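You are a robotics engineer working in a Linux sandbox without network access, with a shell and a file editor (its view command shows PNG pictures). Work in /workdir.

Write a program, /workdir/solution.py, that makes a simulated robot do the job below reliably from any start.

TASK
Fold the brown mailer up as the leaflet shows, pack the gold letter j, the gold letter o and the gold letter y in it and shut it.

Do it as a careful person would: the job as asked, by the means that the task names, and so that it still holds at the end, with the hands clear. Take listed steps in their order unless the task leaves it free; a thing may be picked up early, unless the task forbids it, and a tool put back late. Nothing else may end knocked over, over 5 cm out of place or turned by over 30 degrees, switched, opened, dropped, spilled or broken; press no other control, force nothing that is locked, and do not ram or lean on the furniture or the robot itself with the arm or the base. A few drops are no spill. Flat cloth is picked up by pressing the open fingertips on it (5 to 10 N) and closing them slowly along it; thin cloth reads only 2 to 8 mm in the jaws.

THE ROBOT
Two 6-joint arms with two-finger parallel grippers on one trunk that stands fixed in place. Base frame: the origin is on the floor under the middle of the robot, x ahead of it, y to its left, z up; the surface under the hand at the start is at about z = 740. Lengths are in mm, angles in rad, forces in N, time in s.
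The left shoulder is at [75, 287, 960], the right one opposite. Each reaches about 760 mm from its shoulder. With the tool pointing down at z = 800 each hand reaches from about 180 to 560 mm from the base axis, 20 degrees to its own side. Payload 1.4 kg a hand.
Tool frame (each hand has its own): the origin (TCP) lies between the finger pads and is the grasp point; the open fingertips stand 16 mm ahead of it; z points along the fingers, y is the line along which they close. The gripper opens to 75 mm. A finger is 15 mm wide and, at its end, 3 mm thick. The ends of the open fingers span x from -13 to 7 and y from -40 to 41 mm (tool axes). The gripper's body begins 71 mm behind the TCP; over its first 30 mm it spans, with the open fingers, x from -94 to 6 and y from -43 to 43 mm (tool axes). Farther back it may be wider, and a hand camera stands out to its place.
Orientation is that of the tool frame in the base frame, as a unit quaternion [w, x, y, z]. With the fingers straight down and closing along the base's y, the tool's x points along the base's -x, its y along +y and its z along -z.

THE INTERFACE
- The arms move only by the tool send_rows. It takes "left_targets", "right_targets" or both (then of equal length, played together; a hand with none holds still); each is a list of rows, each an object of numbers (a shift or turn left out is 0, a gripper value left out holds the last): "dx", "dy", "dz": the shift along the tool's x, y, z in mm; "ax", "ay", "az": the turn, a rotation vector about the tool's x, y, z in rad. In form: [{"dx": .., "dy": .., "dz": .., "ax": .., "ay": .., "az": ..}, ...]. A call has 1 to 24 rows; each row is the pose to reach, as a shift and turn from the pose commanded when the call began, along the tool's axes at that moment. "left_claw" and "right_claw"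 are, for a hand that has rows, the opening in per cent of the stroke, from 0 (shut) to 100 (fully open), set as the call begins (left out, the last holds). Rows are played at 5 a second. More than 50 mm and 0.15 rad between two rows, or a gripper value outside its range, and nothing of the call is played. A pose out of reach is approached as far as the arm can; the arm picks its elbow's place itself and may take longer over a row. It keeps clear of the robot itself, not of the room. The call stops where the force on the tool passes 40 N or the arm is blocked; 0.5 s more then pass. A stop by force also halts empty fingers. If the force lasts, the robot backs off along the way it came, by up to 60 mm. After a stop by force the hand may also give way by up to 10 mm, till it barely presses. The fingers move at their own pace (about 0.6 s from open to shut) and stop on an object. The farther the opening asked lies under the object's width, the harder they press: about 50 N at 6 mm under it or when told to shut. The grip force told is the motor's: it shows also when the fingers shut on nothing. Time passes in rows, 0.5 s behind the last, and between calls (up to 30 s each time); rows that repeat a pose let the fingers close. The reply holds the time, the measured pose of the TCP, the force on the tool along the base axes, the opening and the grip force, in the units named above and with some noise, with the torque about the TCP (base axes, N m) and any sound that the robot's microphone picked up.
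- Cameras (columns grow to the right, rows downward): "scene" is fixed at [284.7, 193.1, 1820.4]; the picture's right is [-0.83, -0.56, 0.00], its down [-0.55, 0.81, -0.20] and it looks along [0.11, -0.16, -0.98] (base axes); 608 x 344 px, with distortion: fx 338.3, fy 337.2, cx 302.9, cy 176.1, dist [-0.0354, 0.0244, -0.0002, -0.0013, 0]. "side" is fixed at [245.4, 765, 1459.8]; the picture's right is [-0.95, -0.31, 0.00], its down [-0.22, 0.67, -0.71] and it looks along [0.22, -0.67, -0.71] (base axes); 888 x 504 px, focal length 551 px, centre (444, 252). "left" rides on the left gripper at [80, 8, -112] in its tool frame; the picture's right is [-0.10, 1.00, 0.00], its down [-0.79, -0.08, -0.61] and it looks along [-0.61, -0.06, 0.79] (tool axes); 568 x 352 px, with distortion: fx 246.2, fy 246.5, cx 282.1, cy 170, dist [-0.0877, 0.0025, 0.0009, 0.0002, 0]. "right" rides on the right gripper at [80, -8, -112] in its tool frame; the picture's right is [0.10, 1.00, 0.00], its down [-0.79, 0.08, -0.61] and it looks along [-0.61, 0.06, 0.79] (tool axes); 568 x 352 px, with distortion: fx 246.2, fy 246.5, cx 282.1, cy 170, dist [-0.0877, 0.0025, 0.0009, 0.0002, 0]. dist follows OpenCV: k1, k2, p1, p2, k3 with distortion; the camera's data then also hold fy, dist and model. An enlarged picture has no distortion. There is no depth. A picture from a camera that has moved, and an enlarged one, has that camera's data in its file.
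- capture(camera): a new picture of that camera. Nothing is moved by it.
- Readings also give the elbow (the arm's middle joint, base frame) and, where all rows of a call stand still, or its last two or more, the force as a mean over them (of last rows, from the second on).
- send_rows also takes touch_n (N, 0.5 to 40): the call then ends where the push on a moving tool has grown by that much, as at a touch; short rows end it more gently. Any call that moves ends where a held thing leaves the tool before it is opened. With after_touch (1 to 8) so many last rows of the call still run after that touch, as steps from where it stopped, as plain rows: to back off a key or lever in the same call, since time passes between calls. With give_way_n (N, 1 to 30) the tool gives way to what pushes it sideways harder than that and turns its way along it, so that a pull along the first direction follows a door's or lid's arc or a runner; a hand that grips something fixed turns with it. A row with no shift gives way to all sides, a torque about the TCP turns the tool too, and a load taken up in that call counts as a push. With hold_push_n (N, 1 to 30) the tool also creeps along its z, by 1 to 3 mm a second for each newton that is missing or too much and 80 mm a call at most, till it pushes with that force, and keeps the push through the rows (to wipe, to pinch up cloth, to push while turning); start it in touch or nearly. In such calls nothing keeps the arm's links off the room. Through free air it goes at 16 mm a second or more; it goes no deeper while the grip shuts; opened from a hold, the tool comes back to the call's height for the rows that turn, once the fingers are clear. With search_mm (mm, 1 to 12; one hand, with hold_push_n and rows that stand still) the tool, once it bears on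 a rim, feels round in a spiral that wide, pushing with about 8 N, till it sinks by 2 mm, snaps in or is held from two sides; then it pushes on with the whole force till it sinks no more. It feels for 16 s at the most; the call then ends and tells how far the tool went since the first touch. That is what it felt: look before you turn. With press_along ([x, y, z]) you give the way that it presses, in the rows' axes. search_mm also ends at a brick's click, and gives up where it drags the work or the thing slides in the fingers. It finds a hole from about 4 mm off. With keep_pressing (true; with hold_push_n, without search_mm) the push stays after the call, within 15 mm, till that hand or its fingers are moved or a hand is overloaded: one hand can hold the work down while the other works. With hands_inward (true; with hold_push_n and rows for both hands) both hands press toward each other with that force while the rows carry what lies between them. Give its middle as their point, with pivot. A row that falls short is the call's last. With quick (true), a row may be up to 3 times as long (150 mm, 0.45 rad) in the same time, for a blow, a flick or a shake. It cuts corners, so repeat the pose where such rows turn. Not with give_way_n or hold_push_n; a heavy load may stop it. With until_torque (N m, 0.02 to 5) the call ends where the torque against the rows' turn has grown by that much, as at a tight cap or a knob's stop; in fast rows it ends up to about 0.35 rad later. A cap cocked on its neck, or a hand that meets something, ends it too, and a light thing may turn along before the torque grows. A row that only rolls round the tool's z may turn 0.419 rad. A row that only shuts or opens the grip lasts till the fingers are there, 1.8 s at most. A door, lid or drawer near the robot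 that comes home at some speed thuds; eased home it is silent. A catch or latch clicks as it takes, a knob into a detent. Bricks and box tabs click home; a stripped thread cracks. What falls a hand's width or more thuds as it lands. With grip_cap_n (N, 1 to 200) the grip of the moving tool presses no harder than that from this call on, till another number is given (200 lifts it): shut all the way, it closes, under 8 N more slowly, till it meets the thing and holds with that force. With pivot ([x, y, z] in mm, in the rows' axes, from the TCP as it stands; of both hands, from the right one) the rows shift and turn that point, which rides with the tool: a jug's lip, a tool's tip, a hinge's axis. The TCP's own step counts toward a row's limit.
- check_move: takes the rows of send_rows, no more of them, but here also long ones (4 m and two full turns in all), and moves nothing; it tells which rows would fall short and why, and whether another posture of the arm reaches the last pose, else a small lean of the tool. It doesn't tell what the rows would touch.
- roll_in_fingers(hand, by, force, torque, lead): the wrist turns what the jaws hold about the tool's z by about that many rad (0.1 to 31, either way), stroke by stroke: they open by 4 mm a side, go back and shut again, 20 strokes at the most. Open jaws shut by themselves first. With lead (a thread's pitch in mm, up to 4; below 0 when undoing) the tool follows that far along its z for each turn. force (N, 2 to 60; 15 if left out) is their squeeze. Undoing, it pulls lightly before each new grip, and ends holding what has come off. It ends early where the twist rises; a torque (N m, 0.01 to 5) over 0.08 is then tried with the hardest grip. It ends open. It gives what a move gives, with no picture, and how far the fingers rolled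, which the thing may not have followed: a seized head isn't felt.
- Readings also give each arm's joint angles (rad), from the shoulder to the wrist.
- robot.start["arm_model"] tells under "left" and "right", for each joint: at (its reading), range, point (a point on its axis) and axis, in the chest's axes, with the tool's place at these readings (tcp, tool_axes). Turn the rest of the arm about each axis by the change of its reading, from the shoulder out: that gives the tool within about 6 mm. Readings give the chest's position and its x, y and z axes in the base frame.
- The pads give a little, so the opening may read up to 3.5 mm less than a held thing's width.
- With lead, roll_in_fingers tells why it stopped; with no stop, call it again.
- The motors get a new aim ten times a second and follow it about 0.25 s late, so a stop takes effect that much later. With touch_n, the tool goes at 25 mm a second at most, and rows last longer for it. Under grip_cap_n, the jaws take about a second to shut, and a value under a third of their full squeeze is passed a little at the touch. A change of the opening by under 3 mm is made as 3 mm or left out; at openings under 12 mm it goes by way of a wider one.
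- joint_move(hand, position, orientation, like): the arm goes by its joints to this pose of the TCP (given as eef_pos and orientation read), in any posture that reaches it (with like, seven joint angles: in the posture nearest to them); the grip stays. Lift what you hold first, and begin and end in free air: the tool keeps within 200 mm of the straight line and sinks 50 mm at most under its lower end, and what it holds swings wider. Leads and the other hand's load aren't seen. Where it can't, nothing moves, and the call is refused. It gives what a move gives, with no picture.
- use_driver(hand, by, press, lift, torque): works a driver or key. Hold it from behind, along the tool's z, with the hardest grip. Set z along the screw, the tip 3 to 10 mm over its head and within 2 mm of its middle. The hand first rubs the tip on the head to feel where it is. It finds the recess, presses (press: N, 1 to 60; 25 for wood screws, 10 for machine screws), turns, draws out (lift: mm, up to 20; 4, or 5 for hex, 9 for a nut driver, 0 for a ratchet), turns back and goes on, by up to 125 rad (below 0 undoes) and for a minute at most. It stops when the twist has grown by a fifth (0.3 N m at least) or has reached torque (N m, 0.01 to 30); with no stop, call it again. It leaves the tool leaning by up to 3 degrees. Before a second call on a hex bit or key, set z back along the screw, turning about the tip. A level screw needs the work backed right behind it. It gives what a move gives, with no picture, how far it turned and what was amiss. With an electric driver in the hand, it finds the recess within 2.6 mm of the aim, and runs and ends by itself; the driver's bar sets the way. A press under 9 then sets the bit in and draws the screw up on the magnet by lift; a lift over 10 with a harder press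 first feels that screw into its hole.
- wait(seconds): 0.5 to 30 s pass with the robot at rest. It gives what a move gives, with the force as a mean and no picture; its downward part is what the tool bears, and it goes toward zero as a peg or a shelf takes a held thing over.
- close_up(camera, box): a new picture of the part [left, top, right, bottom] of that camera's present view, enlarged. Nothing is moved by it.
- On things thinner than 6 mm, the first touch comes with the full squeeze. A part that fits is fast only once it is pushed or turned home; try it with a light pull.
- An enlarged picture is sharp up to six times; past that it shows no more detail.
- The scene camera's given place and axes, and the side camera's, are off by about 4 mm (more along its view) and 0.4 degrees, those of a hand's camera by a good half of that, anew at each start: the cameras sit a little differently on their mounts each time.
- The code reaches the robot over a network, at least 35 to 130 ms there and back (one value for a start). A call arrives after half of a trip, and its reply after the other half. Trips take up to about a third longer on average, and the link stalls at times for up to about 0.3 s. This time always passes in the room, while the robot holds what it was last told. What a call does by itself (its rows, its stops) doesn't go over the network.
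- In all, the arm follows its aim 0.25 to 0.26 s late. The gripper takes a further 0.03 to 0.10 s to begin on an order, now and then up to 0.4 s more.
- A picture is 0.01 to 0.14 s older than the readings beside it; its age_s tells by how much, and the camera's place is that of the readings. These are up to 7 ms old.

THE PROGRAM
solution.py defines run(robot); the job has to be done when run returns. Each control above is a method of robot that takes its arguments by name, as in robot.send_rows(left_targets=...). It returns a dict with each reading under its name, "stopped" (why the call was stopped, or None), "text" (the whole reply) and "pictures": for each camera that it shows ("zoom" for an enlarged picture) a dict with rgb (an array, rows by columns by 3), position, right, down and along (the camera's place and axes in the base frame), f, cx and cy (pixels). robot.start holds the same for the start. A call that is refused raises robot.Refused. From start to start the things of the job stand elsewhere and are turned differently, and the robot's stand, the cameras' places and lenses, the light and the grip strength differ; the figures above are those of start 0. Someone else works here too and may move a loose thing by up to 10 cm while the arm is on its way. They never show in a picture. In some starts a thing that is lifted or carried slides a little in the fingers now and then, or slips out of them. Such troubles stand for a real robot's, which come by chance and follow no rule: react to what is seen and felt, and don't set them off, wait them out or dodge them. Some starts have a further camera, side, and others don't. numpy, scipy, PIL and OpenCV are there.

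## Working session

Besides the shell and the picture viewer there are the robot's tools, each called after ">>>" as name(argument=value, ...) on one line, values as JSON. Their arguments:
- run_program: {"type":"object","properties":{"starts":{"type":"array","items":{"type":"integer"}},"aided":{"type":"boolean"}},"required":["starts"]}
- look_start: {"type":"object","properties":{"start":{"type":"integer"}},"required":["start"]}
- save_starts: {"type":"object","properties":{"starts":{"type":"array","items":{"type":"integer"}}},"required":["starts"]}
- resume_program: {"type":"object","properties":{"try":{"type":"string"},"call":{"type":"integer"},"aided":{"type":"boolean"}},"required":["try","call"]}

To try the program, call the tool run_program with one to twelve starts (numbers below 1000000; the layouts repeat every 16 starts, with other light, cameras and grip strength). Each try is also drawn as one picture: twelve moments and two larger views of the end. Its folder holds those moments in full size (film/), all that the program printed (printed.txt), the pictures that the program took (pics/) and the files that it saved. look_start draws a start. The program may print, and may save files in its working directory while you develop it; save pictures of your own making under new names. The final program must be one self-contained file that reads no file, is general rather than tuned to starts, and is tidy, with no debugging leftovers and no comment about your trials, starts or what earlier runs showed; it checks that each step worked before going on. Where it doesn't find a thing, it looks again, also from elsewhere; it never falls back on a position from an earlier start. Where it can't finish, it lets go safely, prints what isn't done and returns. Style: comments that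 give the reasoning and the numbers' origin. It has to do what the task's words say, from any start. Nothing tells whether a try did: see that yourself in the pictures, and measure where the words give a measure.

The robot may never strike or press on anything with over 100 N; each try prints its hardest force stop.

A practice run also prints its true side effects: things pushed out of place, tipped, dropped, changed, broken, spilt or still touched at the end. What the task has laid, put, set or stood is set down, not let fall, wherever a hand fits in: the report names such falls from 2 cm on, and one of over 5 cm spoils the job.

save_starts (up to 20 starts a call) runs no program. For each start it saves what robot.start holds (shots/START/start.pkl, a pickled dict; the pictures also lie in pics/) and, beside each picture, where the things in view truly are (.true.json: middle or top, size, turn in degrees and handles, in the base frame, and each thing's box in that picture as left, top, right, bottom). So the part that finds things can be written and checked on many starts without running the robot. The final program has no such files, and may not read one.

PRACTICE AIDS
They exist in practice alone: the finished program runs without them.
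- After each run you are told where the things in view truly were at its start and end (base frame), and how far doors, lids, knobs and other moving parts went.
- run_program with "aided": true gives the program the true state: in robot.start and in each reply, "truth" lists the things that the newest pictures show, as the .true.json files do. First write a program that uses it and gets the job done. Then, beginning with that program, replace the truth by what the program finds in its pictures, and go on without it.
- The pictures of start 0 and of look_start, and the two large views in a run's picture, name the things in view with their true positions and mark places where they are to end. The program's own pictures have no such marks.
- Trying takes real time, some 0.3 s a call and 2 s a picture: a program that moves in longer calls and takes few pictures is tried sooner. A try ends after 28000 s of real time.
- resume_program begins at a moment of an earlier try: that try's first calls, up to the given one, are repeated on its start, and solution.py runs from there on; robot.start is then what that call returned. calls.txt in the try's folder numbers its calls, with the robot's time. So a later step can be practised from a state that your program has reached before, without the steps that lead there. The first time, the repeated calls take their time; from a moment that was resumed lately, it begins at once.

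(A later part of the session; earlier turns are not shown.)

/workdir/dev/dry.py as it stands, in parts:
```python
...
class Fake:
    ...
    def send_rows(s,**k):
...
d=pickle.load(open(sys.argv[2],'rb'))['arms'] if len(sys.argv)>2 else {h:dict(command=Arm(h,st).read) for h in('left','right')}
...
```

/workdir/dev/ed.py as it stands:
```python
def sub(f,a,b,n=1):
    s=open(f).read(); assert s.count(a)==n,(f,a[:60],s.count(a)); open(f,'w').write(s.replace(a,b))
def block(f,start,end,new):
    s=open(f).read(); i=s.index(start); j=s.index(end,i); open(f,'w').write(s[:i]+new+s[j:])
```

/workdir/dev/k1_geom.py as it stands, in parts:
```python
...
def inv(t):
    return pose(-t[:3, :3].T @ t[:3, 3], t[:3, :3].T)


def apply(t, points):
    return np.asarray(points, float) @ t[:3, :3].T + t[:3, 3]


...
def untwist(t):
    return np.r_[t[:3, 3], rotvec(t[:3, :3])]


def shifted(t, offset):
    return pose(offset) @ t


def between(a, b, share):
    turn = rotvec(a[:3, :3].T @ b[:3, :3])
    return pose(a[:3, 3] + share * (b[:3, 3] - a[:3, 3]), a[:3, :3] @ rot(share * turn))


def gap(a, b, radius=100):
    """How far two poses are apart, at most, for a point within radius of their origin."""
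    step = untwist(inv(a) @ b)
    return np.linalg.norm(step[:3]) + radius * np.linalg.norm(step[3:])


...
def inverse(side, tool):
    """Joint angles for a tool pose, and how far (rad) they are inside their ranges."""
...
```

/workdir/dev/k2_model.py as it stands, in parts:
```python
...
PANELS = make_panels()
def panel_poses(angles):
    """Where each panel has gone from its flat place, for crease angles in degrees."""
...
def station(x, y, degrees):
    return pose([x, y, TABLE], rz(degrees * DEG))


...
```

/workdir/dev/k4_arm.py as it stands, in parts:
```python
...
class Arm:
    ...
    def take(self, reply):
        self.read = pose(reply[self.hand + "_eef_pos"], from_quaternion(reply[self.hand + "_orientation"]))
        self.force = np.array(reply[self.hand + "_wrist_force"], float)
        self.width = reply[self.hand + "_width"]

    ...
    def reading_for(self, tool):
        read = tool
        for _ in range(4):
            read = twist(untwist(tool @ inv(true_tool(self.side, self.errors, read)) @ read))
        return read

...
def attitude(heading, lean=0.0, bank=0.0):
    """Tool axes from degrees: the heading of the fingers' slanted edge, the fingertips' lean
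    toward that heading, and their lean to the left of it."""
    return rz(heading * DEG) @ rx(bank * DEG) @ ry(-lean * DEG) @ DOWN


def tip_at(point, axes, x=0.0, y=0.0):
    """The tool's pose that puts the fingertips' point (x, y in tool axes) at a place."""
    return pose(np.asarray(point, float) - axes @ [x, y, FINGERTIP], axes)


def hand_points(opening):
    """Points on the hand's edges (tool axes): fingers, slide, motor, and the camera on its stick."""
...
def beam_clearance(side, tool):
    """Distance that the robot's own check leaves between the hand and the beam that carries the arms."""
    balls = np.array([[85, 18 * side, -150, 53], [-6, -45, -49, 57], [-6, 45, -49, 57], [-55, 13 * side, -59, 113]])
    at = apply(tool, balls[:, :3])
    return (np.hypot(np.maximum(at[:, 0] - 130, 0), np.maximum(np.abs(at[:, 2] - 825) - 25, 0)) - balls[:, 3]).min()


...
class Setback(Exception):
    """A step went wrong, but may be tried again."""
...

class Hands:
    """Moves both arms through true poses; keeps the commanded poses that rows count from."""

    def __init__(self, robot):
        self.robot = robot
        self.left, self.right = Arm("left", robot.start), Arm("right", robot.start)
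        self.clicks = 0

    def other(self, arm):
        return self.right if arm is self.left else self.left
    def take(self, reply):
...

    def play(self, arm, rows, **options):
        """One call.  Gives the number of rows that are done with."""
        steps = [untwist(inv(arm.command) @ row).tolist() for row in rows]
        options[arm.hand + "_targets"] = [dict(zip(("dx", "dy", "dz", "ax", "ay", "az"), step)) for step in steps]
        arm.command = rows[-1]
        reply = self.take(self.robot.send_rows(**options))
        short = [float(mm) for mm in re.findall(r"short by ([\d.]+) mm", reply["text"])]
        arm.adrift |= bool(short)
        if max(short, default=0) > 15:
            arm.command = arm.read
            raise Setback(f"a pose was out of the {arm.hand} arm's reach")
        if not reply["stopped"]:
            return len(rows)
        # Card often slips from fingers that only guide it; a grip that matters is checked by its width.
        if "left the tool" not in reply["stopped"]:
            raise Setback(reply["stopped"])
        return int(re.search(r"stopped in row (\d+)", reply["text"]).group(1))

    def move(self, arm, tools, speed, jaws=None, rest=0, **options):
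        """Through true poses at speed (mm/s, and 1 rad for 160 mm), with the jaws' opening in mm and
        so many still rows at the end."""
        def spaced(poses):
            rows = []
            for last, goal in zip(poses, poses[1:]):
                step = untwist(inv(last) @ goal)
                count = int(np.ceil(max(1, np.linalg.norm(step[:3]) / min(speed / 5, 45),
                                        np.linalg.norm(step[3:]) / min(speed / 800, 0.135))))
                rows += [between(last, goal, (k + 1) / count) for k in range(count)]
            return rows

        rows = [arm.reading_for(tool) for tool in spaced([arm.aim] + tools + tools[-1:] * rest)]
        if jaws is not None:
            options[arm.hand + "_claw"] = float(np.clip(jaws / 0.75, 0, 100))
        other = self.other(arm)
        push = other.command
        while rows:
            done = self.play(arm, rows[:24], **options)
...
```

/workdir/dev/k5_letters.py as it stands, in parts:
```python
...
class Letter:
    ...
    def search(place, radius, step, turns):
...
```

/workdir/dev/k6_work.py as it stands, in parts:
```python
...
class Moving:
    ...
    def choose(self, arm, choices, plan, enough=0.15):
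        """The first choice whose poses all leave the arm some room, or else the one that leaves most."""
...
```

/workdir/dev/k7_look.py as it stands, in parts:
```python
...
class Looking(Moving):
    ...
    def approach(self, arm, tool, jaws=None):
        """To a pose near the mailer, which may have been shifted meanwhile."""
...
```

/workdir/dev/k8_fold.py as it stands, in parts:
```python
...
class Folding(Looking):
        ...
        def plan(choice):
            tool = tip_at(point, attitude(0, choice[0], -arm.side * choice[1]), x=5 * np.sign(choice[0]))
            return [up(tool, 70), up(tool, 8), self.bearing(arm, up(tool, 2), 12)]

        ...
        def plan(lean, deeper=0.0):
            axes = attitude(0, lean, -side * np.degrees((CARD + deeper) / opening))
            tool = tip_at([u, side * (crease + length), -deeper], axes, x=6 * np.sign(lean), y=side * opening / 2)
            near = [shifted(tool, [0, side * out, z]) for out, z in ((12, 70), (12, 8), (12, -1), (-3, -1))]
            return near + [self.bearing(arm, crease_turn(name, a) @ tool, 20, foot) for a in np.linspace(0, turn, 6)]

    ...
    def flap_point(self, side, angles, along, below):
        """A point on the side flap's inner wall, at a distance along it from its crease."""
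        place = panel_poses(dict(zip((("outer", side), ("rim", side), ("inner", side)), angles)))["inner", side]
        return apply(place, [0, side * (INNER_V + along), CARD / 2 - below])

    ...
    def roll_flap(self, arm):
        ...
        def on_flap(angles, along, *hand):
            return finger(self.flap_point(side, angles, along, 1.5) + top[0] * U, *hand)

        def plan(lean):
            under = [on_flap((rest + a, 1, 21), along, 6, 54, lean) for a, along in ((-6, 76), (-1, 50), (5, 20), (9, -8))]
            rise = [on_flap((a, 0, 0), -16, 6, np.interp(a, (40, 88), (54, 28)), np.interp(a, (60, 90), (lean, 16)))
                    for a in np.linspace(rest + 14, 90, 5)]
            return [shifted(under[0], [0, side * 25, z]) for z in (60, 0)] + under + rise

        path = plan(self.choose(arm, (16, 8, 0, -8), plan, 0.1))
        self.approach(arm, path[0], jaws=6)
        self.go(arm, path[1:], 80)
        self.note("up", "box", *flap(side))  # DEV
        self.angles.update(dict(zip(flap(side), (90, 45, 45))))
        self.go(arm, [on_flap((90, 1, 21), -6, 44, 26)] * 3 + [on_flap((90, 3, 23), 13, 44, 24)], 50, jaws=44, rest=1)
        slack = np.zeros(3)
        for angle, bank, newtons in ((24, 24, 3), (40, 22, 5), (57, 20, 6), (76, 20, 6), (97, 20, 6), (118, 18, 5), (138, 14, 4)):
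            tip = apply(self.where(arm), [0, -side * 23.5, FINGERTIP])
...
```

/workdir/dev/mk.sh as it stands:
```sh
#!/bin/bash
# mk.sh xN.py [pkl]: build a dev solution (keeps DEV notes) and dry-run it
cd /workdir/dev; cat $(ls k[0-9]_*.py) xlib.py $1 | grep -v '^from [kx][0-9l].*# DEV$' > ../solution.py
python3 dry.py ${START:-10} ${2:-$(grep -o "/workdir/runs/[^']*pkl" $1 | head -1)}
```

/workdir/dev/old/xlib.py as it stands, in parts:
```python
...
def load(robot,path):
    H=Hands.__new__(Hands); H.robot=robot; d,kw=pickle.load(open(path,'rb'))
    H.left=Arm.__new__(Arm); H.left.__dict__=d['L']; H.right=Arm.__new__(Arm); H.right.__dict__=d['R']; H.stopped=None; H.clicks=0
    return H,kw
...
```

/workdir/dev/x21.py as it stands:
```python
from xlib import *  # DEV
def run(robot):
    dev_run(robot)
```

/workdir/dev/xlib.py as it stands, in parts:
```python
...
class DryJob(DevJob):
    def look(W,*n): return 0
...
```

```bash
cd /workdir/dev && python3 - <<'E'
from ed import *
s=open('k4_arm.py').read(); i=s.index('    def play(self')
open('k4_arm.py','w').write(s[:i]+'''    def play(self, arm, rows, **options):
        """One call.  Gives the number of rows that are done with."""
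        steps = [untwist(inv(arm.command) @ row).tolist() for row in rows]
        options[arm.hand + "_targets"] = [dict(zip(("dx", "dy", "dz", "ax", "ay", "az"), step)) for step in steps]
        poses, arm.command = [arm.command] + rows, rows[-1]
        reply = self.take(self.robot.send_rows(**options))
        if reply["stopped"]:
            # Card often slips from fingers that only guide it; a grip that matters is checked by its width.
            if "left the tool" not in reply["stopped"]:
                raise Setback(reply["stopped"])
            return int(re.search(r"stopped in row (\\d+)", reply["text"]).group(1)) - 1
        short = re.search(r"row (\\d+): [^;]*; short by ([\\d.]+) mm and ([\\d.]+) rad", reply["text"])
        if not short:
            return len(rows)
        # A row that falls short ends the call, somewhere on the way to that row.
        row, missing = int(short[1]), float(short[2]) + 100 * float(short[3])
        arm.command = between(poses[row], poses[row - 1], min(missing / (gap(poses[row], poses[row - 1]) + 1e-6), 1))
        arm.adrift = True
        if missing > 22:
            raise Setback(f"a pose was out of the {arm.hand} arm's reach")
        return row

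    def move(self, arm, tools, speed, jaws=None, rest=0, **options):
        """Through true poses at speed (mm/s), with the jaws' opening in mm and so many still rows at the end."""
        rows = [arm.reading_for(tool) for tool in spaced([arm.aim] + tools + tools[-1:] * rest, speed)]
        if jaws is not None:
            options[arm.hand + "_claw"] = float(np.clip(jaws / 0.75, 0, 100))
        other = self.other(arm)
        while rows:
            push = other.command
            rows[:1] = spaced([arm.command, rows[0]], np.inf)
            rows = rows[self.play(arm, rows[:24], **options):]
            # A stop slackens both arms: the other one takes up its push again.
            if other.command is not push and gap(push, other.read, 0) > 10:
                self.play(other, spaced([other.command, push], 150))
''')
sub('k4_arm.py','''class Hands:
''','''def spaced(poses, speed):
    """Rows after the first pose, five a second, at speed (mm/s; 1 rad counts as 160 mm) and within a row's limits."""
    rows = []
    for last, goal in zip(poses, poses[1:]):
        step = untwist(inv(last) @ goal)
        count = int(np.ceil(max(1, np.linalg.norm(step[:3]) / min(speed / 5, 47),
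                                np.linalg.norm(step[3:]) / min(speed / 800, 0.14))))
        rows += [between(last, goal, (k + 1) / count) for k in range(count)]
    return rows


class Hands:
''')
sub('k8_fold.py','np.interp(a, (60, 90), (lean, 16)))','np.interp(a, (72, 90), (lean, 12)))')
sub('k8_fold.py','(16, 8, 0, -8), plan, 0.1)','(16, 8, 0, -6, -12), plan, 0.1)')
E
grep -h "out of reach" ../runs/049*/log.txt | sed 's/^[0-9]* *//' | sed 's/[0-9][0-9.]*/N/g' | sort | uniq -c; for s in 0; do START=$s ./mk.sh x21.py 2>&1 | grep -v "tight\|^left 7\|^right 7" | tr '\n' ';' | cut -c1-900; echo; done;  CARD=1 START=0 ./mk.sh x21.py 2>&1 | grep "roll_flap\|seat_tabs\|leave_wall" | grep -v "ear'\|rim\|outer\|inner" | cut -c1-150
```

```text
      1 * left hand out of reach, approached as far as the arm can: row N (row N: joint N at its end (N is at the shoulder); short by N mm and N rad)
      5 * left hand out of reach, approached as far as the arm can: row N (row N: the arm would meet the robot's body; short by N mm and N rad)
     34 * right hand out of reach, approached as far as the arm can: row N (row N: joint N at its end (N is at the shoulder); short by N mm and N rad)
      1 * right hand out of reach, approached as far as the arm can: row N (row N: the arm would meet the other arm; short by N mm and N rad)
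!! build_left_wall roll_flap 1391 l beam 4 call 209 ;dry ok, calls 374;DONE 374 374;

!! build_left_wall roll_flap 1391 l beam 4 call 209 
!! build_left_wall roll_flap 1391 l card ('wing', 1) -9 call 209 
```

```bash
cd /workdir/dev && cat > t.py <<'E'
from xlib import *
st=pickle.load(open('/workdir/shots/0/start.pkl','rb'))
W=DryJob(type('F',(),dict(start=st,dry=True))())
W.box=station(388,190,22); L,R=W.left,W.right
bc=lambda t,a=L: round(beam_clearance(a.side,a.reading_for(W.box@t))); jm=lambda t,a=L: round(100*inverse(a.side,a.reading_for(W.box@t))[1])
wing=panel_poses({'back':90})['wing',1]; C=np.array(PANELS['wing',1][3],np.float32)
def wc(t):
    p=apply(inv(wing)@t,hand_points(6)); d=[np.hypot(max(-cv2.pointPolygonTest(C,(float(a),float(b)),True),0),max(c-3,0)) for a,b,c in p]; return round(min(d))
for rest in (45,):
  for lean in (8,0,-6):
   for bank in (54,48):
    def on(a,al,b,l,u=-22): return tip_at(W.flap_point(1,a,al,1.5)+u*U,attitude(0,l,-b),y=-4.5)
    P=[on((rest+a,1,21),al,bank,lean) for a,al in((-6,76),(-1,50),(5,20),(9,-8))]+[on((a,0,0),-16,np.interp(a,(40,88),(bank,28)),np.interp(a,(58,80),(lean,16))) for a in np.linspace(rest+14,90,5)]
    print(lean,bank,[(bc(t),wc(t)) for t in P])
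E
python3 t.py
```

```text
8 54 [(29, 84), (15, 66), (0, 49), (-14, 41), (7, 19), (14, 11), (20, 9), (26, 12), (34, 12)]
8 48 [(43, 81), (30, 63), (14, 45), (-2, 34), (14, 14), (19, 8), (23, 9), (28, 12), (34, 12)]
0 54 [(40, 77), (29, 58), (16, 40), (5, 34), (26, 12), (26, 4), (25, 6), (26, 12), (34, 12)]
0 48 [(56, 74), (44, 55), (30, 35), (16, 28), (33, 8), (31, 1), (28, 6), (28, 12), (34, 12)]
-6 54 [(50, 72), (41, 52), (29, 33), (19, 30), (40, 8), (34, 0), (29, 3), (26, 12), (34, 12)]
-6 48 [(66, 68), (56, 48), (43, 29), (31, 24), (47, 4), (40, 0), (32, 3), (28, 12), (34, 12)]
```

```bash
cd /workdir/dev && python3 - <<'E'
from ed import *
block('k8_fold.py','''        def plan(lean):
            under = [on_flap''','''        self.approach(arm, path[0], jaws=6)''','''        def plan(lean):
            bank = min(62 - 0.4 * rest, 54)
            under = [on_flap((rest + a, 1, 21), along, 6, bank, lean) for a, along in ((-6, 76), (-1, 50), (5, 20), (9, -8))]
            rise = [on_flap((a, 0, 0), -16, 6, np.interp(a, (45, 88), (bank, 28)), np.interp(a, (56, 75), (lean, 16)))
                    for a in np.linspace(rest + 14, 90, 5)]
            return [shifted(under[0], [0, side * 25, z]) for z in (60, 0)] + under + rise

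        path = plan(self.choose(arm, (16, 8, 2), plan, 0.1))
''')
E
for s in 0; do START=$s ./mk.sh x21.py 2>&1 | grep -v "tight\|^left 7\|^right 7" | tr '\n' ';' | cut -c1-900; echo; done;  CARD=1 START=0 ./mk.sh x21.py 2>&1 | grep "roll_flap\|seat_tabs\|leave_wall" | grep -v "ear'\|rim\|outer\|inner" | cut -c1-150; ./mk.sh x21.py 2>&1 | tail -1
```

```text
dry ok, calls 374;DONE 374 374;

DONE 373 373
```

>>> run_program(starts=[108,109,110,111,112,113,114,115,118,121,122,123], aided=true)

```text
start 108: the program ran to its end; ended at 1199 s after 644 calls; force stops 1, the hardest at 40 N; side effects: none; picture: runs/055_start108/film.png
truly, at the start (base frame, mm): brown mailer middle [412.0, 170.0, 741.0], turned -68.0 degrees; gold letter j middle [549.0, -147.0, 757.0], turned -92.0 degrees; brown mailer inside top [416.0, 171.0, 743.0], turned -68.0 degrees; gold letter o middle [462.0, -144.0, 757.0], turned -92.0 degrees; gold letter y middle [374.0, -140.0, 757.0], turned -92.0 degrees; brown mailer front wall middle [321.0, 132.0, 741.0], turned to 0.0 degrees (shut 90.0, open 0.0); brown mailer left front ear middle [275.0, 246.0, 741.0], turned to -0.0 degrees (shut 90.0, open 0.0); brown mailer left outer wall middle [360.0, 296.0, 741.0], turned to 0.0 degrees (shut 90.0, open 0.0); brown mailer left wall top middle [345.0, 333.0, 741.0], turned to 0.0 degrees (shut 90.0, open 0.0); brown mailer back wall middle [504.0, 208.0, 741.0], turned to -0.0 degrees (shut 90.0, open 0.0); brown mailer right front ear middle [369.0, 19.0, 741.0], turned to -0.0 degrees (shut 90.0, open 0.0); brown mailer left back ear middle [456.0, 320.0, 741.0], turned to 0.0 degrees (shut 90.0, open 0.0); brown mailer right outer wall middle [464.0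, 44.0, 741.0], turned to 0.0 degrees (shut 90.0, open 0.0); brown mailer left inner wall middle [329.0, 370.0, 741.0], turned to 0.0 degrees (shut 90.0, open 0.0); brown mailer right back ear middle [549.0, 94.0, 741.0], turned to 0.0 degrees (shut 90.0, open 0.0); brown mailer right wall top middle [480.0, 6.0, 741.0], turned to 0.0 degrees (shut 90.0, open 0.0)
truly, at the end (base frame, mm): brown mailer middle [492.0, 114.0, 741.0], turned -96.0 degrees; gold letter j middle [460.0, 66.0, 751.0], turned -6.0 degrees; brown mailer inside top [496.0, 114.0, 743.0], turned -96.0 degrees; gold letter o middle [516.0, 113.0, 751.0], turned -110.0 degrees; gold letter y middle [524.0, 169.0, 751.0], turned -96.0 degrees
truly, parts that move: brown mailer front wall turns from 90 (shut) to 0 (open) degrees: 0 at the start, -0.1 to 92.2 on the way, 90.9 at the end; brown mailer left front ear turns from 90 (shut) to 0 (open) degrees: -0 at the start, -0 to 172 on the way, 89.6 at the end; brown mailer left outer wall turns from 90 (shut) to 0 (open) degrees: 0 at the start, -0.1 to 91.4 on the way, 89.7 at the end; brown mailer left wall top turns from 90 (shut) to 0 (open) degrees: 0 at the start, -1 to 98 on the way, 84.7 at the end; brown mailer back wall turns from 90 (shut) to 0 (open) degrees: -0 at the start, -0.1 to 92.2 on the way, 91 at the end; brown mailer right front ear turns from 90 (shut) to 0 (open) degrees: -0 at the start, -0 to 172 on the way, 89.6 at the end; brown mailer left back ear turns from 90 (shut) to 0 (open) degrees: 0 at the start, 0 to 172 on the way, 89.6 at the end; brown mailer right outer wall turns from 90 (shut) to 0 (open) degrees: 0 at the start, -0.3 to 90.3 on the way, 89.6 at the end
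Setback in raising front and back and locking the left wall: the mailer has been moved.
Setback in packing the letters: stopped in row 1 (right hand): the force on the tool passed its limit at 40 N (the readings are from after the stop); the commanded pose is now the measured one.
Setback in shutting the lid: a pose was out of the left arm's reach.
Setback in shutting the lid: a pose was out of the left arm's reach.
STOPPED 644 close_lid Unfinished('shutting the lid did not work in four attempts')

start 109: the program ran to its end; ended at 918 s after 516 calls; force stops 1, the hardest at 46 N; side effects: none; picture: runs/055_start109/film.png
truly, at the start (base frame, mm): brown mailer middle [376.0, 173.0, 741.0], turned -105.0 degrees; gold letter j middle [461.0, -167.0, 757.0], turned 72.0 degrees; brown mailer inside top [379.0, 172.0, 743.0], turned -105.0 degrees; gold letter o middle [544.0, -194.0, 757.0], turned 72.0 degrees; gold letter y middle [628.0, -222.0, 757.0], turned 72.0 degrees; brown mailer front wall middle [280.0, 198.0, 741.0], turned to 0.0 degrees (shut 90.0, open 0.0); brown mailer back wall middle [471.0, 148.0, 741.0], turned to -0.0 degrees (shut 90.0, open 0.0); brown mailer right outer wall middle [341.0, 42.0, 741.0], turned to 0.0 degrees (shut 90.0, open 0.0); brown mailer left outer wall middle [410.0, 304.0, 741.0], turned to 0.0 degrees (shut 90.0, open 0.0); brown mailer right front ear middle [250.0, 80.0, 741.0], turned to -0.0 degrees (shut 90.0, open 0.0); brown mailer left front ear middle [313.0, 317.0, 741.0], turned to -0.0 degrees (shut 90.0, open 0.0); brown mailer right back ear middle [438.0, 29.0, 741.0], turned to 0.0 degrees (shut 90.0, open 0.0); brown mailer left back ear middle [501.0, 266.0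, 741.0], turned to 0.0 degrees (shut 90.0, open 0.0); brown mailer right wall top middle [330.0, 2.0, 741.0], turned to 0.0 degrees (shut 90.0, open 0.0); brown mailer left wall top middle [421.0, 344.0, 741.0], turned to 0.0 degrees (shut 90.0, open 0.0); brown mailer right inner wall middle [320.0, -37.0, 741.0], turned to 0.0 degrees (shut 90.0, open 0.0)
truly, at the end (base frame, mm): brown mailer middle [362.0, 194.0, 741.0], turned -68.0 degrees; gold letter j middle [461.0, -167.0, 757.0], turned 72.0 degrees; brown mailer inside top [366.0, 196.0, 743.0], turned -68.0 degrees; gold letter o middle [544.0, -194.0, 757.0], turned 72.0 degrees; gold letter y middle [628.0, -222.0, 757.0], turned 72.0 degrees; brown mailer left inner wall middle [302.0, 339.0, 833.0], turned to 14.5 degrees (shut 90.0, open 0.0); brown mailer left wall top middle [302.0, 340.0, 792.0], turned to 38.0 degrees (shut 90.0, open 0.0); brown mailer left outer wall middle [314.0, 312.0, 765.0], turned to 39.2 degrees (shut 90.0, open 0.0); brown mailer left front ear middle [269.0, 259.0, 787.0], turned to 89.1 degrees (shut 90.0, open 0.0); brown mailer left back ear middle [389.0, 309.0, 787.0], turned to 88.7 degrees (shut 90.0, open 0.0); brown mailer left lid wing middle [465.0, 361.0, 835.0], turned to -1.1 degrees (shut 90.0, open 0.0)
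truly, parts that move: brown mailer front wall turns from 90 (shut) to 0 (open) degrees: 0 at the start, -3.3 to 92.2 on the way, 53.2 at the end; brown mailer back wall turns from 90 (shut) to 0 (open) degrees: -0 at the start, -0.9 to 92.2 on the way, 44.2 at the end; brown mailer right outer wall turns from 90 (shut) to 0 (open) degrees: 0 at the start, -0.1 to 51.1 on the way, 15.5 at the end; brown mailer left outer wall turns from 90 (shut) to 0 (open) degrees: 0 at the start, -0.1 to 92.8 on the way, 39.2 at the end; brown mailer right front ear turns from 90 (shut) to 0 (open) degrees: -0 at the start, -0 to 172 on the way, 77.7 at the end; brown mailer left front ear turns from 90 (shut) to 0 (open) degrees: -0 at the start, -0 to 172 on the way, 89.1 at the end; brown mailer right back ear turns from 90 (shut) to 0 (open) degrees: 0 at the start, -0.1 to 171.5 on the way, 85.4 at the end; brown mailer left back ear turns from 90 (shut) to 0 (open) degrees: 0 at the start, 0 to 172 on the way, 88.7 at the end
Setback in raising front and back and locking the left wall: the tabs did not click.
Setback in raising front and back and locking the left wall: stopped in row 3 (left hand): the force on the tool passed its limit at 46 N (the readings are from after the stop); the commanded pose is now the measured one.
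Setback in raising front and back and locking the left wall: a wall has slipped from under the finger.
Setback in raising front and back and locking the left wall: the mailer has been moved.
STOPPED 516 build_left_wall Unfinished('raising front and back and locking the left wall did not work in four attempts')

start 110: the program ran to its end; ended at 667 s after 362 calls; force stops 1, the hardest at 44 N; side effects: none; picture: runs/055_start110/film.png
truly, at the start (base frame, mm): brown mailer middle [394.0, 278.0, 741.0], turned -77.0 degrees; gold letter j middle [557.0, -138.0, 757.0], turned 165.0 degrees; brown mailer inside top [398.0, 278.0, 743.0], turned -77.0 degrees; gold letter o middle [580.0, -53.0, 757.0], turned 165.0 degrees; gold letter y middle [602.0, 32.0, 757.0], turned 165.0 degrees; brown mailer front wall middle [297.0, 256.0, 741.0], turned to 0.0 degrees (shut 90.0, open 0.0); brown mailer right front ear middle [325.0, 136.0, 741.0], turned to -0.0 degrees (shut 90.0, open 0.0); brown mailer right outer wall middle [424.0, 145.0, 741.0], turned to 0.0 degrees (shut 90.0, open 0.0); brown mailer right wall top middle [433.0, 105.0, 741.0], turned to 0.0 degrees (shut 90.0, open 0.0); brown mailer left front ear middle [271.0, 376.0, 741.0], turned to -0.0 degrees (shut 90.0, open 0.0); brown mailer back wall middle [490.0, 299.0, 741.0], turned to -0.0 degrees (shut 90.0, open 0.0); brown mailer right back ear middle [516.0, 179.0, 741.0], turned to 0.0 degrees (shut 90.0, open 0.0); brown mailer left outer wall middle [364.0, 410.0, 741.0], turned to 0.0 degrees (shut 90.0, open 0.0); brown mailer right inner wall middle [441.0, 66.0, 741.0], turned to 0.0 degrees (shut 90.0, open 0.0); brown mailer left wall top middle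 [355.0, 450.0, 741.0], turned to 0.0 degrees (shut 90.0, open 0.0); brown mailer left back ear middle [462.0, 419.0, 741.0], turned to 0.0 degrees (shut 90.0, open 0.0)
truly, at the end (base frame, mm): brown mailer middle [403.0, 117.0, 741.0], turned -70.0 degrees; gold letter j middle [557.0, -138.0, 757.0], turned 165.0 degrees; brown mailer inside top [406.0, 118.0, 743.0], turned -70.0 degrees; gold letter o middle [580.0, -53.0, 757.0], turned 165.0 degrees; gold letter y middle [602.0, 32.0, 757.0], turned 165.0 degrees; brown mailer left inner wall middle [344.0, 276.0, 803.0], turned to 39.1 degrees (shut 90.0, open 0.0); brown mailer left wall top middle [343.0, 279.0, 764.0], turned to 43.8 degrees (shut 90.0, open 0.0); brown mailer left outer wall middle [356.0, 243.0, 751.0], turned to 14.7 degrees (shut 90.0, open 0.0); brown mailer left front ear middle [311.0, 189.0, 787.0], turned to 81.3 degrees (shut 90.0, open 0.0)
truly, parts that move: brown mailer front wall turns from 90 (shut) to 0 (open) degrees: 0 at the start, 0 to 92.2 on the way, 52.9 at the end; brown mailer right front ear turns from 90 (shut) to 0 (open) degrees: -0 at the start, -0 to 172 on the way, 71.8 at the end; brown mailer right outer wall turns from 90 (shut) to 0 (open) degrees: 0 at the start, -0.1 to 50.9 on the way, 17.3 at the end; brown mailer right wall top turns from 90 (shut) to 0 (open) degrees: 0 at the start, -0.5 to 9.8 on the way, 0.8 at the end; brown mailer left front ear turns from 90 (shut) to 0 (open) degrees: -0 at the start, -0 to 172 on the way, 81.3 at the end; brown mailer back wall turns from 90 (shut) to 0 (open) degrees: -0 at the start, -1 to 91.3 on the way, 39.6 at the end; brown mailer right back ear turns from 90 (shut) to 0 (open) degrees: 0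 at the start, 0 to 162.4 on the way, 70.5 at the end; brown mailer left outer wall turns from 90 (shut) to 0 (open) degrees: 0 at the start, -0.1 to 90.4 on the way, 14.7 at the end
Setback in raising front and back and locking the left wall: stopped in row 4 (left hand): the force on the tool passed its limit at 44 N (the readings are from after the stop); the commanded pose is now the measured one.
Setback in raising front and back and locking the left wall: the fingers missed the ear.
Setback in raising front and back and locking the left wall: the fingers missed the ear.
Setback in raising front and back and locking the left wall: the fingers missed the ear.
STOPPED 362 build_left_wall Unfinished('raising front and back and locking the left wall did not work in four attempts')

start 111: the program ran to its end; ended at 1398 s after 757 calls; force stops 1, the hardest at 40 N; side effects: none; picture: runs/055_start111/film.png
truly, at the start (base frame, mm): brown mailer middle [364.0, 119.0, 741.0], turned -82.0 degrees; gold letter j middle [487.0, -324.0, 757.0], turned -130.0 degrees; brown mailer inside top [368.0, 120.0, 743.0], turned -82.0 degrees; gold letter o middle [420.0, -267.0, 757.0], turned -130.0 degrees; gold letter y middle [352.0, -211.0, 757.0], turned -130.0 degrees; brown mailer front wall middle [267.0, 105.0, 741.0], turned to 0.0 degrees (shut 90.0, open 0.0); brown mailer right front ear middle [286.0, -16.0, 741.0], turned to -0.0 degrees (shut 90.0, open 0.0); brown mailer right inner wall middle [396.0, -96.0, 741.0], turned to 0.0 degrees (shut 90.0, open 0.0); brown mailer right wall top middle [390.0, -56.0, 741.0], turned to 0.0 degrees (shut 90.0, open 0.0); brown mailer right outer wall middle [384.0, -15.0, 741.0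], turned to 0.0 degrees (shut 90.0, open 0.0); order board middle [420.0, -267.0, 744.0], turned -130.0 degrees; brown mailer left front ear middle [250.0, 226.0, 741.0], turned to -0.0 degrees (shut 90.0, open 0.0); brown mailer left outer wall middle [345.0, 254.0, 741.0], turned to 0.0 degrees (shut 90.0, open 0.0); brown mailer back wall middle [463.0, 133.0, 741.0], turned to -0.0 degrees (shut 90.0, open 0.0); brown mailer right back ear middle [479.0, 12.0, 741.0], turned to 0.0 degrees (shut 90.0, open 0.0); brown mailer left wall top middle [339.0, 294.0, 741.0], turned to 0.0 degrees (shut 90.0, open 0.0)
truly, at the end (base frame, mm): brown mailer middle [384.0, 141.0, 741.0], turned -91.0 degrees; gold letter j middle [368.0, 95.0, 751.0], turned 0.0 degrees; brown mailer inside top [388.0, 141.0, 743.0], turned -91.0 degrees; gold letter o middle [368.0, 149.0, 751.0], turned -74.0 degrees; gold letter y middle [413.0, 202.0, 751.0], turned -93.0 degrees; brown mailer left wall top middle [386.0, 236.0, 817.0], turned to 84.9 degrees (shut 90.0, open 0.0); brown mailer left front ear middle [352.0, 237.0, 778.0], turned to 89.6 degrees (shut 90.0, open 0.0); brown mailer left outer wall middle [386.0, 239.0, 779.0], turned to 89.7 degrees (shut 90.0, open 0.0); brown mailer left inner wall middle [386.0, 232.0, 780.0], turned to 94.5 degrees (shut 90.0, open 0.0); brown mailer left lid wing middle [387.0, 228.0, 786.0], turned to 89.2 degrees (shut 90.0, open 0.0); brown mailer left back ear middle [419.0, 235.0, 777.0], turned to 89.6 degrees (shut 90.0, open 0.0); order board middle [420.0, -267.0, 744.0], turned -130.0 degrees
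truly, parts that move: brown mailer front wall turns from 90 (shut) to 0 (open) degrees: 0 at the start, -1.4 to 92.2 on the way, 89.4 at the end; brown mailer right front ear turns from 90 (shut) to 0 (open) degrees: -0 at the start, -0 to 172 on the way, 89.6 at the end; brown mailer right inner wall turns from 90 (shut) to 0 (open) degrees: 0 at the start, 0 to 109.3 on the way, 89.3 at the end; brown mailer right wall top turns from 90 (shut) to 0 (open) degrees: 0 at the start, -1.1 to 98.2 on the way, 90.2 at the end; brown mailer right outer wall turns from 90 (shut) to 0 (open) degrees: 0 at the start, -0.2 to 90.4 on the way, 89.6 at the end; brown mailer left front ear turns from 90 (shut) to 0 (open) degrees: -0 at the start, -0 to 172 on the way, 89.6 at the end; brown mailer left outer wall turns from 90 (shut) to 0 (open) degrees: 0 at the start, -0.1 to 92 on the way, 89.7 at the end; brown mailer back wall turns from 90 (shut) to 0 (open) degrees: -0 at the start, -0.8 to 91.7 on the way, 91 at the end
Setback in raising front and back and locking the left wall: the tabs did not click.
Setback in locking the right wall: the tabs did not click.
Setback in locking the right wall: the tabs did not click.
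Setback in packing the letters: stopped in row 3 (right hand): the force on the tool passed its limit at 40 N (the readings are from after the stop); the commanded pose is now the measured one.
STOPPED 757 close_lid Unfinished('shutting the lid did not work in four attempts')

start 112: the program ran to its end; ended at 918 s after 525 calls; force stops 0; side effects: none; picture: runs/055_start112/film.png
truly, at the start (base frame, mm): brown mailer middle [359.0, 178.0, 741.0], turned -94.0 degrees; gold letter j middle [430.0, -298.0, 757.0], turned -148.0 degrees; brown mailer inside top [363.0, 177.0, 743.0], turned -94.0 degrees; gold letter o middle [384.0, -223.0, 757.0], turned -148.0 degrees; gold letter y middle [338.0, -148.0, 757.0], turned -148.0 degrees; brown mailer right front ear middle [253.0, 62.0, 741.0], turned to -0.0 degrees (shut 90.0, open 0.0); brown mailer front wall middle [260.0, 184.0, 741.0], turned to 0.0 degrees (shut 90.0, open 0.0); order board middle [384.0, -223.0, 744.0], turned -148.0 degrees; brown mailer right outer wall middle [350.0, 42.0, 741.0], turned to 0.0 degrees (shut 90.0, open 0.0); brown mailer right wall top middle [347.0, 1.0, 741.0], turned to 0.0 degrees (shut 90.0, open 0.0); brown mailer right inner wall middle [345.0, -39.0, 741.0], turned to 0.0 degrees (shut 90.0, open 0.0); brown mailer right back ear middle [448.0, 49.0, 741.0], turned to 0.0 degrees (shut 90.0, open 0.0); brown mailer back wall middle [458.0, 171.0, 741.0], turned to -0.0 degrees (shut 90.0, open 0.0); brown mailer left front ear middle [269.0, 306.0, 741.0], turned to -0.0 degrees (shut 90.0, open 0.0); brown mailer left outer wall middle [368.0, 313.0, 741.0], turned to 0.0 degrees (shut 90.0, open 0.0); brown mailer left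 wall top middle [370.0, 354.0, 741.0], turned to 0.0 degrees (shut 90.0, open 0.0)
truly, at the end (base frame, mm): brown mailer middle [369.0, 180.0, 741.0], turned -77.0 degrees; gold letter j middle [430.0, -299.0, 757.0], turned -149.0 degrees; brown mailer inside top [373.0, 181.0, 743.0], turned -77.0 degrees; gold letter o middle [384.0, -223.0, 757.0], turned -149.0 degrees; gold letter y middle [338.0, -148.0, 757.0], turned -149.0 degrees; brown mailer left inner wall middle [330.0, 346.0, 835.0], turned to 2.5 degrees (shut 90.0, open 0.0); brown mailer left wall top middle [335.0, 327.0, 800.0], turned to 10.4 degrees (shut 90.0, open 0.0); brown mailer left front ear middle [288.0, 259.0, 787.0], turned to 89.6 degrees (shut 90.0, open 0.0); brown mailer left outer wall middle [341.0, 300.0, 769.0], turned to 47.5 degrees (shut 90.0, open 0.0); brown mailer left back ear middle [412.0, 288.0, 787.0], turned to 89.2 degrees (shut 90.0, open 0.0); brown mailer left lid wing middle [495.0, 328.0, 837.0], turned to -1.1 degrees (shut 90.0, open 0.0); brown mailer front wall middle [288.0, 161.0, 771.0], turned to 53.2 degrees (shut 90.0, open 0.0)
truly, parts that move: brown mailer right front ear turns from 90 (shut) to 0 (open) degrees: -0 at the start, -0 to 172 on the way, 82.5 at the end; brown mailer front wall turns from 90 (shut) to 0 (open) degrees: 0 at the start, -4.1 to 92.2 on the way, 53.2 at the end; brown mailer right outer wall turns from 90 (shut) to 0 (open) degrees: 0 at the start, -0.1 to 50.4 on the way, 16.5 at the end; brown mailer right wall top turns from 90 (shut) to 0 (open) degrees: 0 at the start, -1.3 to 9.4 on the way, 0.5 at the end; brown mailer right inner wall turns from 90 (shut) to 0 (open) degrees: 0 at the start, 0 to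 47.4 on the way, 19.1 at the end; brown mailer right back ear turns from 90 (shut) to 0 (open) degrees: 0 at the start, 0 to 172 on the way, 89.1 at the end; brown mailer back wall turns from 90 (shut) to 0 (open) degrees: -0 at the start, -1.1 to 92.2 on the way, 45.9 at the end; brown mailer left front ear turns from 90 (shut) to 0 (open) degrees: -0 at the start, -0 to 172 on the way, 89.6 at the end
Setback in standing the other ears up: the mailer has been moved.
Setback in raising front and back and locking the left wall: the tabs did not click.
Setback in raising front and back and locking the left wall: the tabs did not click.
Setback in raising front and back and locking the left wall: a pose was out of the left arm's reach.
Setback in raising front and back and locking the left wall: a pose was out of the left arm's reach.
STOPPED 525 build_left_wall Unfinished('raising front and back and locking the left wall did not work in four attempts')

start 113: the program ran to its end; ended at 801 s after 448 calls; force stops 0; side effects: none; picture: runs/055_start113/film.png
truly, at the start (base frame, mm): brown mailer middle [452.0, 265.0, 741.0], turned -81.0 degrees; gold letter j middle [440.0, -59.0, 757.0], turned 97.0 degrees; brown mailer inside top [456.0, 266.0, 743.0], turned -81.0 degrees; gold letter o middle [528.0, -49.0, 757.0], turned 97.0 degrees; gold letter y middle [615.0, -38.0, 757.0], turned 97.0 degrees; brown mailer front wall middle [354.0, 250.0, 741.0], turned to 0.0 degrees (shut 90.0, open 0.0); brown mailer right front ear middle [374.0, 129.0, 741.0], turned to -0.0 degrees (shut 90.0, open 0.0); brown mailer left front ear middle [336.0, 371.0, 741.0], turned to -0.0 degrees (shut 90.0, open 0.0); brown mailer right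 outer wall middle [473.0, 131.0, 741.0], turned to 0.0 degrees (shut 90.0, open 0.0); brown mailer right wall top middle [479.0, 91.0, 741.0], turned to 0.0 degrees (shut 90.0, open 0.0); brown mailer right inner wall middle [485.0, 51.0, 741.0], turned to 0.0 degrees (shut 90.0, open 0.0); brown mailer left outer wall middle [431.0, 400.0, 741.0], turned to 0.0 degrees (shut 90.0, open 0.0); brown mailer back wall middle [550.0, 281.0, 741.0], turned to -0.0 degrees (shut 90.0, open 0.0); brown mailer right back ear middle [567.0, 159.0, 741.0], turned to 0.0 degrees (shut 90.0, open 0.0); brown mailer left wall top middle [424.0, 440.0, 741.0], turned to 0.0 degrees (shut 90.0, open 0.0); brown mailer left inner wall middle [418.0, 480.0, 741.0], turned to 0.0 degrees (shut 90.0, open 0.0)
truly, at the end (base frame, mm): brown mailer middle [484.0, 226.0, 741.0], turned -68.0 degrees; gold letter j middle [440.0, -59.0, 757.0], turned 97.0 degrees; brown mailer inside top [488.0, 228.0, 743.0], turned -68.0 degrees; gold letter o middle [528.0, -49.0, 757.0], turned 97.0 degrees; gold letter y middle [615.0, -38.0, 757.0], turned 97.0 degrees; brown mailer left wall top middle [426.0, 372.0, 793.0], turned to 39.3 degrees (shut 90.0, open 0.0); brown mailer left inner wall middle [437.0, 345.0, 818.0], turned to 64.9 degrees (shut 90.0, open 0.0); brown mailer left front ear middle [383.0, 289.0, 786.0], turned to 88.3 degrees (shut 90.0, open 0.0); brown mailer left outer wall middle [437.0, 344.0, 765.0], turned to 39.5 degrees (shut 90.0, open 0.0)
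truly, parts that move: brown mailer front wall turns from 90 (shut) to 0 (open) degrees: 0 at the start, -0.2 to 92.2 on the way, 41.1 at the end; brown mailer right front ear turns from 90 (shut) to 0 (open) degrees: -0 at the start, -0 to 171.7 on the way, 88.9 at the end; brown mailer left front ear turns from 90 (shut) to 0 (open) degrees: -0 at the start, -0 to 172 on the way, 88.3 at the end; brown mailer right outer wall turns from 90 (shut) to 0 (open) degrees: 0 at the start, -0.1 to 48.3 on the way, 9.5 at the end; brown mailer right wall top turns from 90 (shut) to 0 (open) degrees: 0 at the start, -0.4 to 10.2 on the way, 0.5 at the end; brown mailer right inner wall turns from 90 (shut) to 0 (open) degrees: 0 at the start, 0 to 46.1 on the way, 18.7 at the end; brown mailer left outer wall turns from 90 (shut) to 0 (open) degrees: 0 at the start, -0.1 to 91.7 on the way, 39.5 at the end; brown mailer back wall turns from 90 (shut) to 0 (open) degrees: -0 at the start, -0.1 to 92.2 on the way, 37.7 at the end
Setback in raising front and back and locking the left wall: the tabs did not click.
Setback in raising front and back and locking the left wall: the tabs did not click.
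Setback in raising front and back and locking the left wall: the mailer has been moved.
Setback in raising front and back and locking the left wall: the mailer has been moved.
STOPPED 448 build_left_wall Unfinished('raising front and back and locking the left wall did not work in four attempts')

start 114: the program ran to its end; ended at 1441 s after 784 calls; force stops 1, the hardest at 40 N; side effects: none; picture: runs/055_start114/film.png
truly, at the start (base frame, mm): brown mailer middle [335.0, 117.0, 741.0], turned -68.0 degrees; gold letter j middle [534.0, -303.0, 757.0], turned -117.0 degrees; brown mailer inside top [339.0, 119.0, 743.0], turned -68.0 degrees; gold letter o middle [456.0, -263.0, 757.0], turned -117.0 degrees; gold letter y middle [377.0, -223.0, 757.0], turned -117.0 degrees; brown mailer front wall middle [243.0, 80.0, 741.0], turned to 0.0 degrees (shut 90.0, open 0.0); brown mailer right front ear middle [291.0, -33.0, 741.0], turned to -0.0 degrees (shut 90.0, open 0.0); brown mailer right outer wall middle [386.0, -9.0, 741.0], turned to 0.0 degrees (shut 90.0, open 0.0); brown mailer right wall top middle [402.0, -46.0, 741.0], turned to 0.0 degrees (shut 90.0, open 0.0); brown mailer left front ear middle [198.0, 194.0, 741.0], turned to -0.0 degrees (shut 90.0, open 0.0); brown mailer back wall middle [427.0, 155.0, 741.0], turned to -0.0 degrees (shut 90.0, open 0.0); brown mailer right inner wall middle [417.0, -84.0, 741.0], turned to 0.0 degrees (shut 90.0, open 0.0); brown mailer right back ear middle [472.0, 41.0, 741.0], turned to 0.0 degrees (shut 90.0, open 0.0); brown mailer left outer wall middle [284.0, 243.0, 741.0], turned to 0.0 degrees (shut 90.0, open 0.0); order board middle [456.0, -263.0, 744.0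], turned -117.0 degrees; brown mailer left wall top middle [268.0, 281.0, 741.0], turned to 0.0 degrees (shut 90.0, open 0.0)
truly, at the end (base frame, mm): brown mailer middle [382.0, 169.0, 741.0], turned -68.0 degrees; gold letter j middle [534.0, -303.0, 757.0], turned -117.0 degrees; brown mailer inside top [386.0, 170.0, 743.0], turned -68.0 degrees; gold letter o middle [456.0, -263.0, 757.0], turned -117.0 degrees; gold letter y middle [377.0, -223.0, 757.0], turned -117.0 degrees; brown mailer left lid wing middle [396.0, 299.0, 876.0], turned to 0.1 degrees (shut 90.0, open 0.0); brown mailer left wall top middle [346.0, 257.0, 817.0], turned to 87.3 degrees (shut 90.0, open 0.0); brown mailer left outer wall middle [345.0, 260.0, 779.0], turned to 89.6 degrees (shut 90.0, open 0.0); brown mailer left front ear middle [315.0, 244.0, 777.0], turned to 89.6 degrees (shut 90.0, open 0.0); brown mailer left inner wall middle [347.0, 253.0, 780.0], turned to 92.1 degrees (shut 90.0, open 0.0); brown mailer left back ear middle [377.0, 270.0, 778.0], turned to 89.6 degrees (shut 90.0, open 0.0); brown mailer tuck flap middle [442.0, 193.0, 970.0], turned to -0.1 degrees (shut 90.0, open 0.0)
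truly, parts that move: brown mailer front wall turns from 90 (shut) to 0 (open) degrees: 0 at the start, -2.7 to 92.2 on the way, 90.5 at the end; brown mailer right front ear turns from 90 (shut) to 0 (open) degrees: -0 at the start, -0.1 to 170.4 on the way, 87.7 at the end; brown mailer right outer wall turns from 90 (shut) to 0 (open) degrees: 0 at the start, -0.1 to 70.7 on the way, 16.7 at the end; brown mailer right wall top turns from 90 (shut) to 0 (open) degrees: 0 at the start, -0.4 to 25.9 on the way, 12.1 at the end; brown mailer left front ear turns from 90 (shut) to 0 (open) degrees: -0 at the start, -0 to 172 on the way, 89.6 at the end; brown mailer back wall turns from 90 (shut) to 0 (open) degrees: -0 at the start, -0.6 to 92.2 on the way, 89.7 at the end; brown mailer right inner wall turns from 90 (shut) to 0 (open) degrees: 0 at the start, 0 to 154.2 on the way, 93 at the end; brown mailer right back ear turns from 90 (shut) to 0 (open) degrees: 0 at the start, -0.1 to 169.4 on the way, 87.6 at the end
Setback in standing the first ear up: a panel's end slips from the finger.
Setback in raising front and back and locking the left wall: stopped in row 7 (left hand): the force on the tool passed its limit at 40 N (the readings are from after the stop); the commanded pose is now the measured one.
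Setback in raising front and back and locking the left wall: the fingers missed the ear.
Setback in raising front and back and locking the left wall: a pose was out of the left arm's reach.
Setback in locking the right wall: the tabs did not click.
Setback in locking the right wall: the tabs did not click.
Setback in locking the right wall: the tabs did not click.
Setback in locking the right wall: the tabs did not click.
STOPPED 784 build_right_wall Unfinished('locking the right wall did not work in four attempts')

start 115: the program ran to its end; ended at 626 s after 334 calls; force stops 1, the hardest at 40 N; side effects: none; picture: runs/055_start115/film.png
truly, at the start (base frame, mm): brown mailer middle [337.0, 221.0, 741.0], turned -90.0 degrees; gold letter j middle [444.0, -96.0, 757.0], turned -35.0 degrees; brown mailer inside top [341.0, 221.0, 743.0], turned -90.0 degrees; gold letter o middle [393.0, -168.0, 757.0], turned -35.0 degrees; gold letter y middle [343.0, -240.0, 757.0], turned -35.0 degrees; brown mailer right front ear middle [240.0, 98.0, 741.0], turned to -0.0 degrees (shut 90.0, open 0.0); brown mailer right outer wall middle [338.0, 85.0, 741.0], turned to 0.0 degrees (shut 90.0, open 0.0); brown mailer front wall middle [239.0, 221.0, 741.0], turned to 0.0 degrees (shut 90.0, open 0.0); brown mailer right wall top middle [338.0, 44.0, 741.0], turned to 0.0 degrees (shut 90.0, open 0.0); brown mailer right back ear middle [436.0, 99.0, 741.0], turned to 0.0 degrees (shut 90.0, open 0.0); brown mailer back wall middle [437.0, 222.0, 741.0], turned to -0.0 degrees (shut 90.0, open 0.0); brown mailer right inner wall middle [338.0, 4.0, 741.0], turned to 0.0 degrees (shut 90.0, open 0.0); brown mailer left front ear middle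 [239.0, 343.0, 741.0], turned to -0.0 degrees (shut 90.0, open 0.0); brown mailer left outer wall middle [337.0, 357.0, 741.0], turned to 0.0 degrees (shut 90.0, open 0.0); brown mailer left back ear middle [435.0, 344.0, 741.0], turned to 0.0 degrees (shut 90.0, open 0.0); brown mailer right lid wing middle [534.0, 107.0, 741.0], turned to 0.0 degrees (shut 90.0, open 0.0)
truly, at the end (base frame, mm): brown mailer middle [416.0, 69.0, 781.0], turned -68.0 degrees; gold letter j middle [444.0, -96.0, 757.0], turned -35.0 degrees; brown mailer inside top [420.0, 71.0, 779.0], turned -68.0 degrees; gold letter o middle [393.0, -168.0, 757.0], turned -35.0 degrees; gold letter y middle [343.0, -240.0, 757.0], turned -35.0 degrees; brown mailer left inner wall middle [402.0, 256.0, 848.0], turned to 2.1 degrees (shut 90.0, open 0.0); brown mailer left wall top middle [393.0, 224.0, 824.0], turned to 1.3 degrees (shut 90.0, open 0.0)
truly, parts that move: brown mailer right front ear turns from 90 (shut) to 0 (open) degrees: -0 at the start, -0 to 170.8 on the way, 86.4 at the end; brown mailer right outer wall turns from 90 (shut) to 0 (open) degrees: 0 at the start, -0.1 to 50.2 on the way, 19.8 at the end; brown mailer front wall turns from 90 (shut) to 0 (open) degrees: 0 at the start, -4 to 92.2 on the way, 51.1 at the end; brown mailer right wall top turns from 90 (shut) to 0 (open) degrees: 0 at the start, -1.6 to 9.5 on the way, 0.6 at the end; brown mailer right back ear turns from 90 (shut) to 0 (open) degrees: 0 at the start, 0 to 171.9 on the way, 90.1 at the end; brown mailer back wall turns from 90 (shut) to 0 (open) degrees: -0 at the start, -1 to 92.2 on the way, 39.7 at the end; brown mailer right inner wall turns from 90 (shut) to 0 (open) degrees: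 0 at the start, 0 to 46.9 on the way, 19.1 at the end; brown mailer left front ear turns from 90 (shut) to 0 (open) degrees: -0 at the start, -0 to 172 on the way, 89.6 at the end
Setback in raising front and back and locking the left wall: stopped in row 4 (left hand): the force on the tool passed its limit at 40 N (the readings are from after the stop); the commanded pose is now the measured one.
STOPPED 334 build_left_wall Unfinished('the mailer cannot be made out')

start 118: the program ran to its end; ended at 413 s after 242 calls; force stops 0; side effects: none; picture: runs/055_start118/film.png
truly, at the start (base frame, mm): brown mailer middle [304.0, 119.0, 741.0], turned -103.0 degrees; gold letter j middle [273.0, -222.0, 757.0], turned 56.0 degrees; brown mailer inside top [308.0, 118.0, 743.0], turned -103.0 degrees; gold letter o middle [346.0, -271.0, 757.0], turned 56.0 degrees; gold letter y middle [419.0, -320.0, 757.0], turned 56.0 degrees; order board middle [346.0, -271.0, 744.0], turned 56.0 degrees; brown mailer right outer wall middle [275.0, -14.0, 741.0], turned to 0.0 degrees (shut 90.0, open 0.0); brown mailer right wall top middle [266.0, -53.0, 741.0], turned to 0.0 degrees (shut 90.0, open 0.0); brown mailer right front ear middle [182.0, 21.0, 741.0], turned to -0.0 degrees (shut 90.0, open 0.0); brown mailer right back ear middle [373.0, -22.0, 741.0], turned to 0.0 degrees (shut 90.0, open 0.0); brown mailer front wall middle [208.0, 141.0, 741.0], turned to 0.0 degrees (shut 90.0, open 0.0); brown mailer right inner wall middle [257.0, -93.0, 741.0], turned to 0.0 degrees (shut 90.0, open 0.0); brown mailer back wall middle [401.0, 98.0, 741.0], turned to -0.0 degrees (shut 90.0, open 0.0); brown mailer right lid wing middle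 [471.0, -36.0, 741.0], turned to 0.0 degrees (shut 90.0, open 0.0); brown mailer lid middle [496.0, 77.0, 741.0], turned to -0.0 degrees (shut 90.0, open 0.0); brown mailer left outer wall middle [334.0, 252.0, 741.0], turned to 0.0 degrees (shut 90.0, open 0.0)
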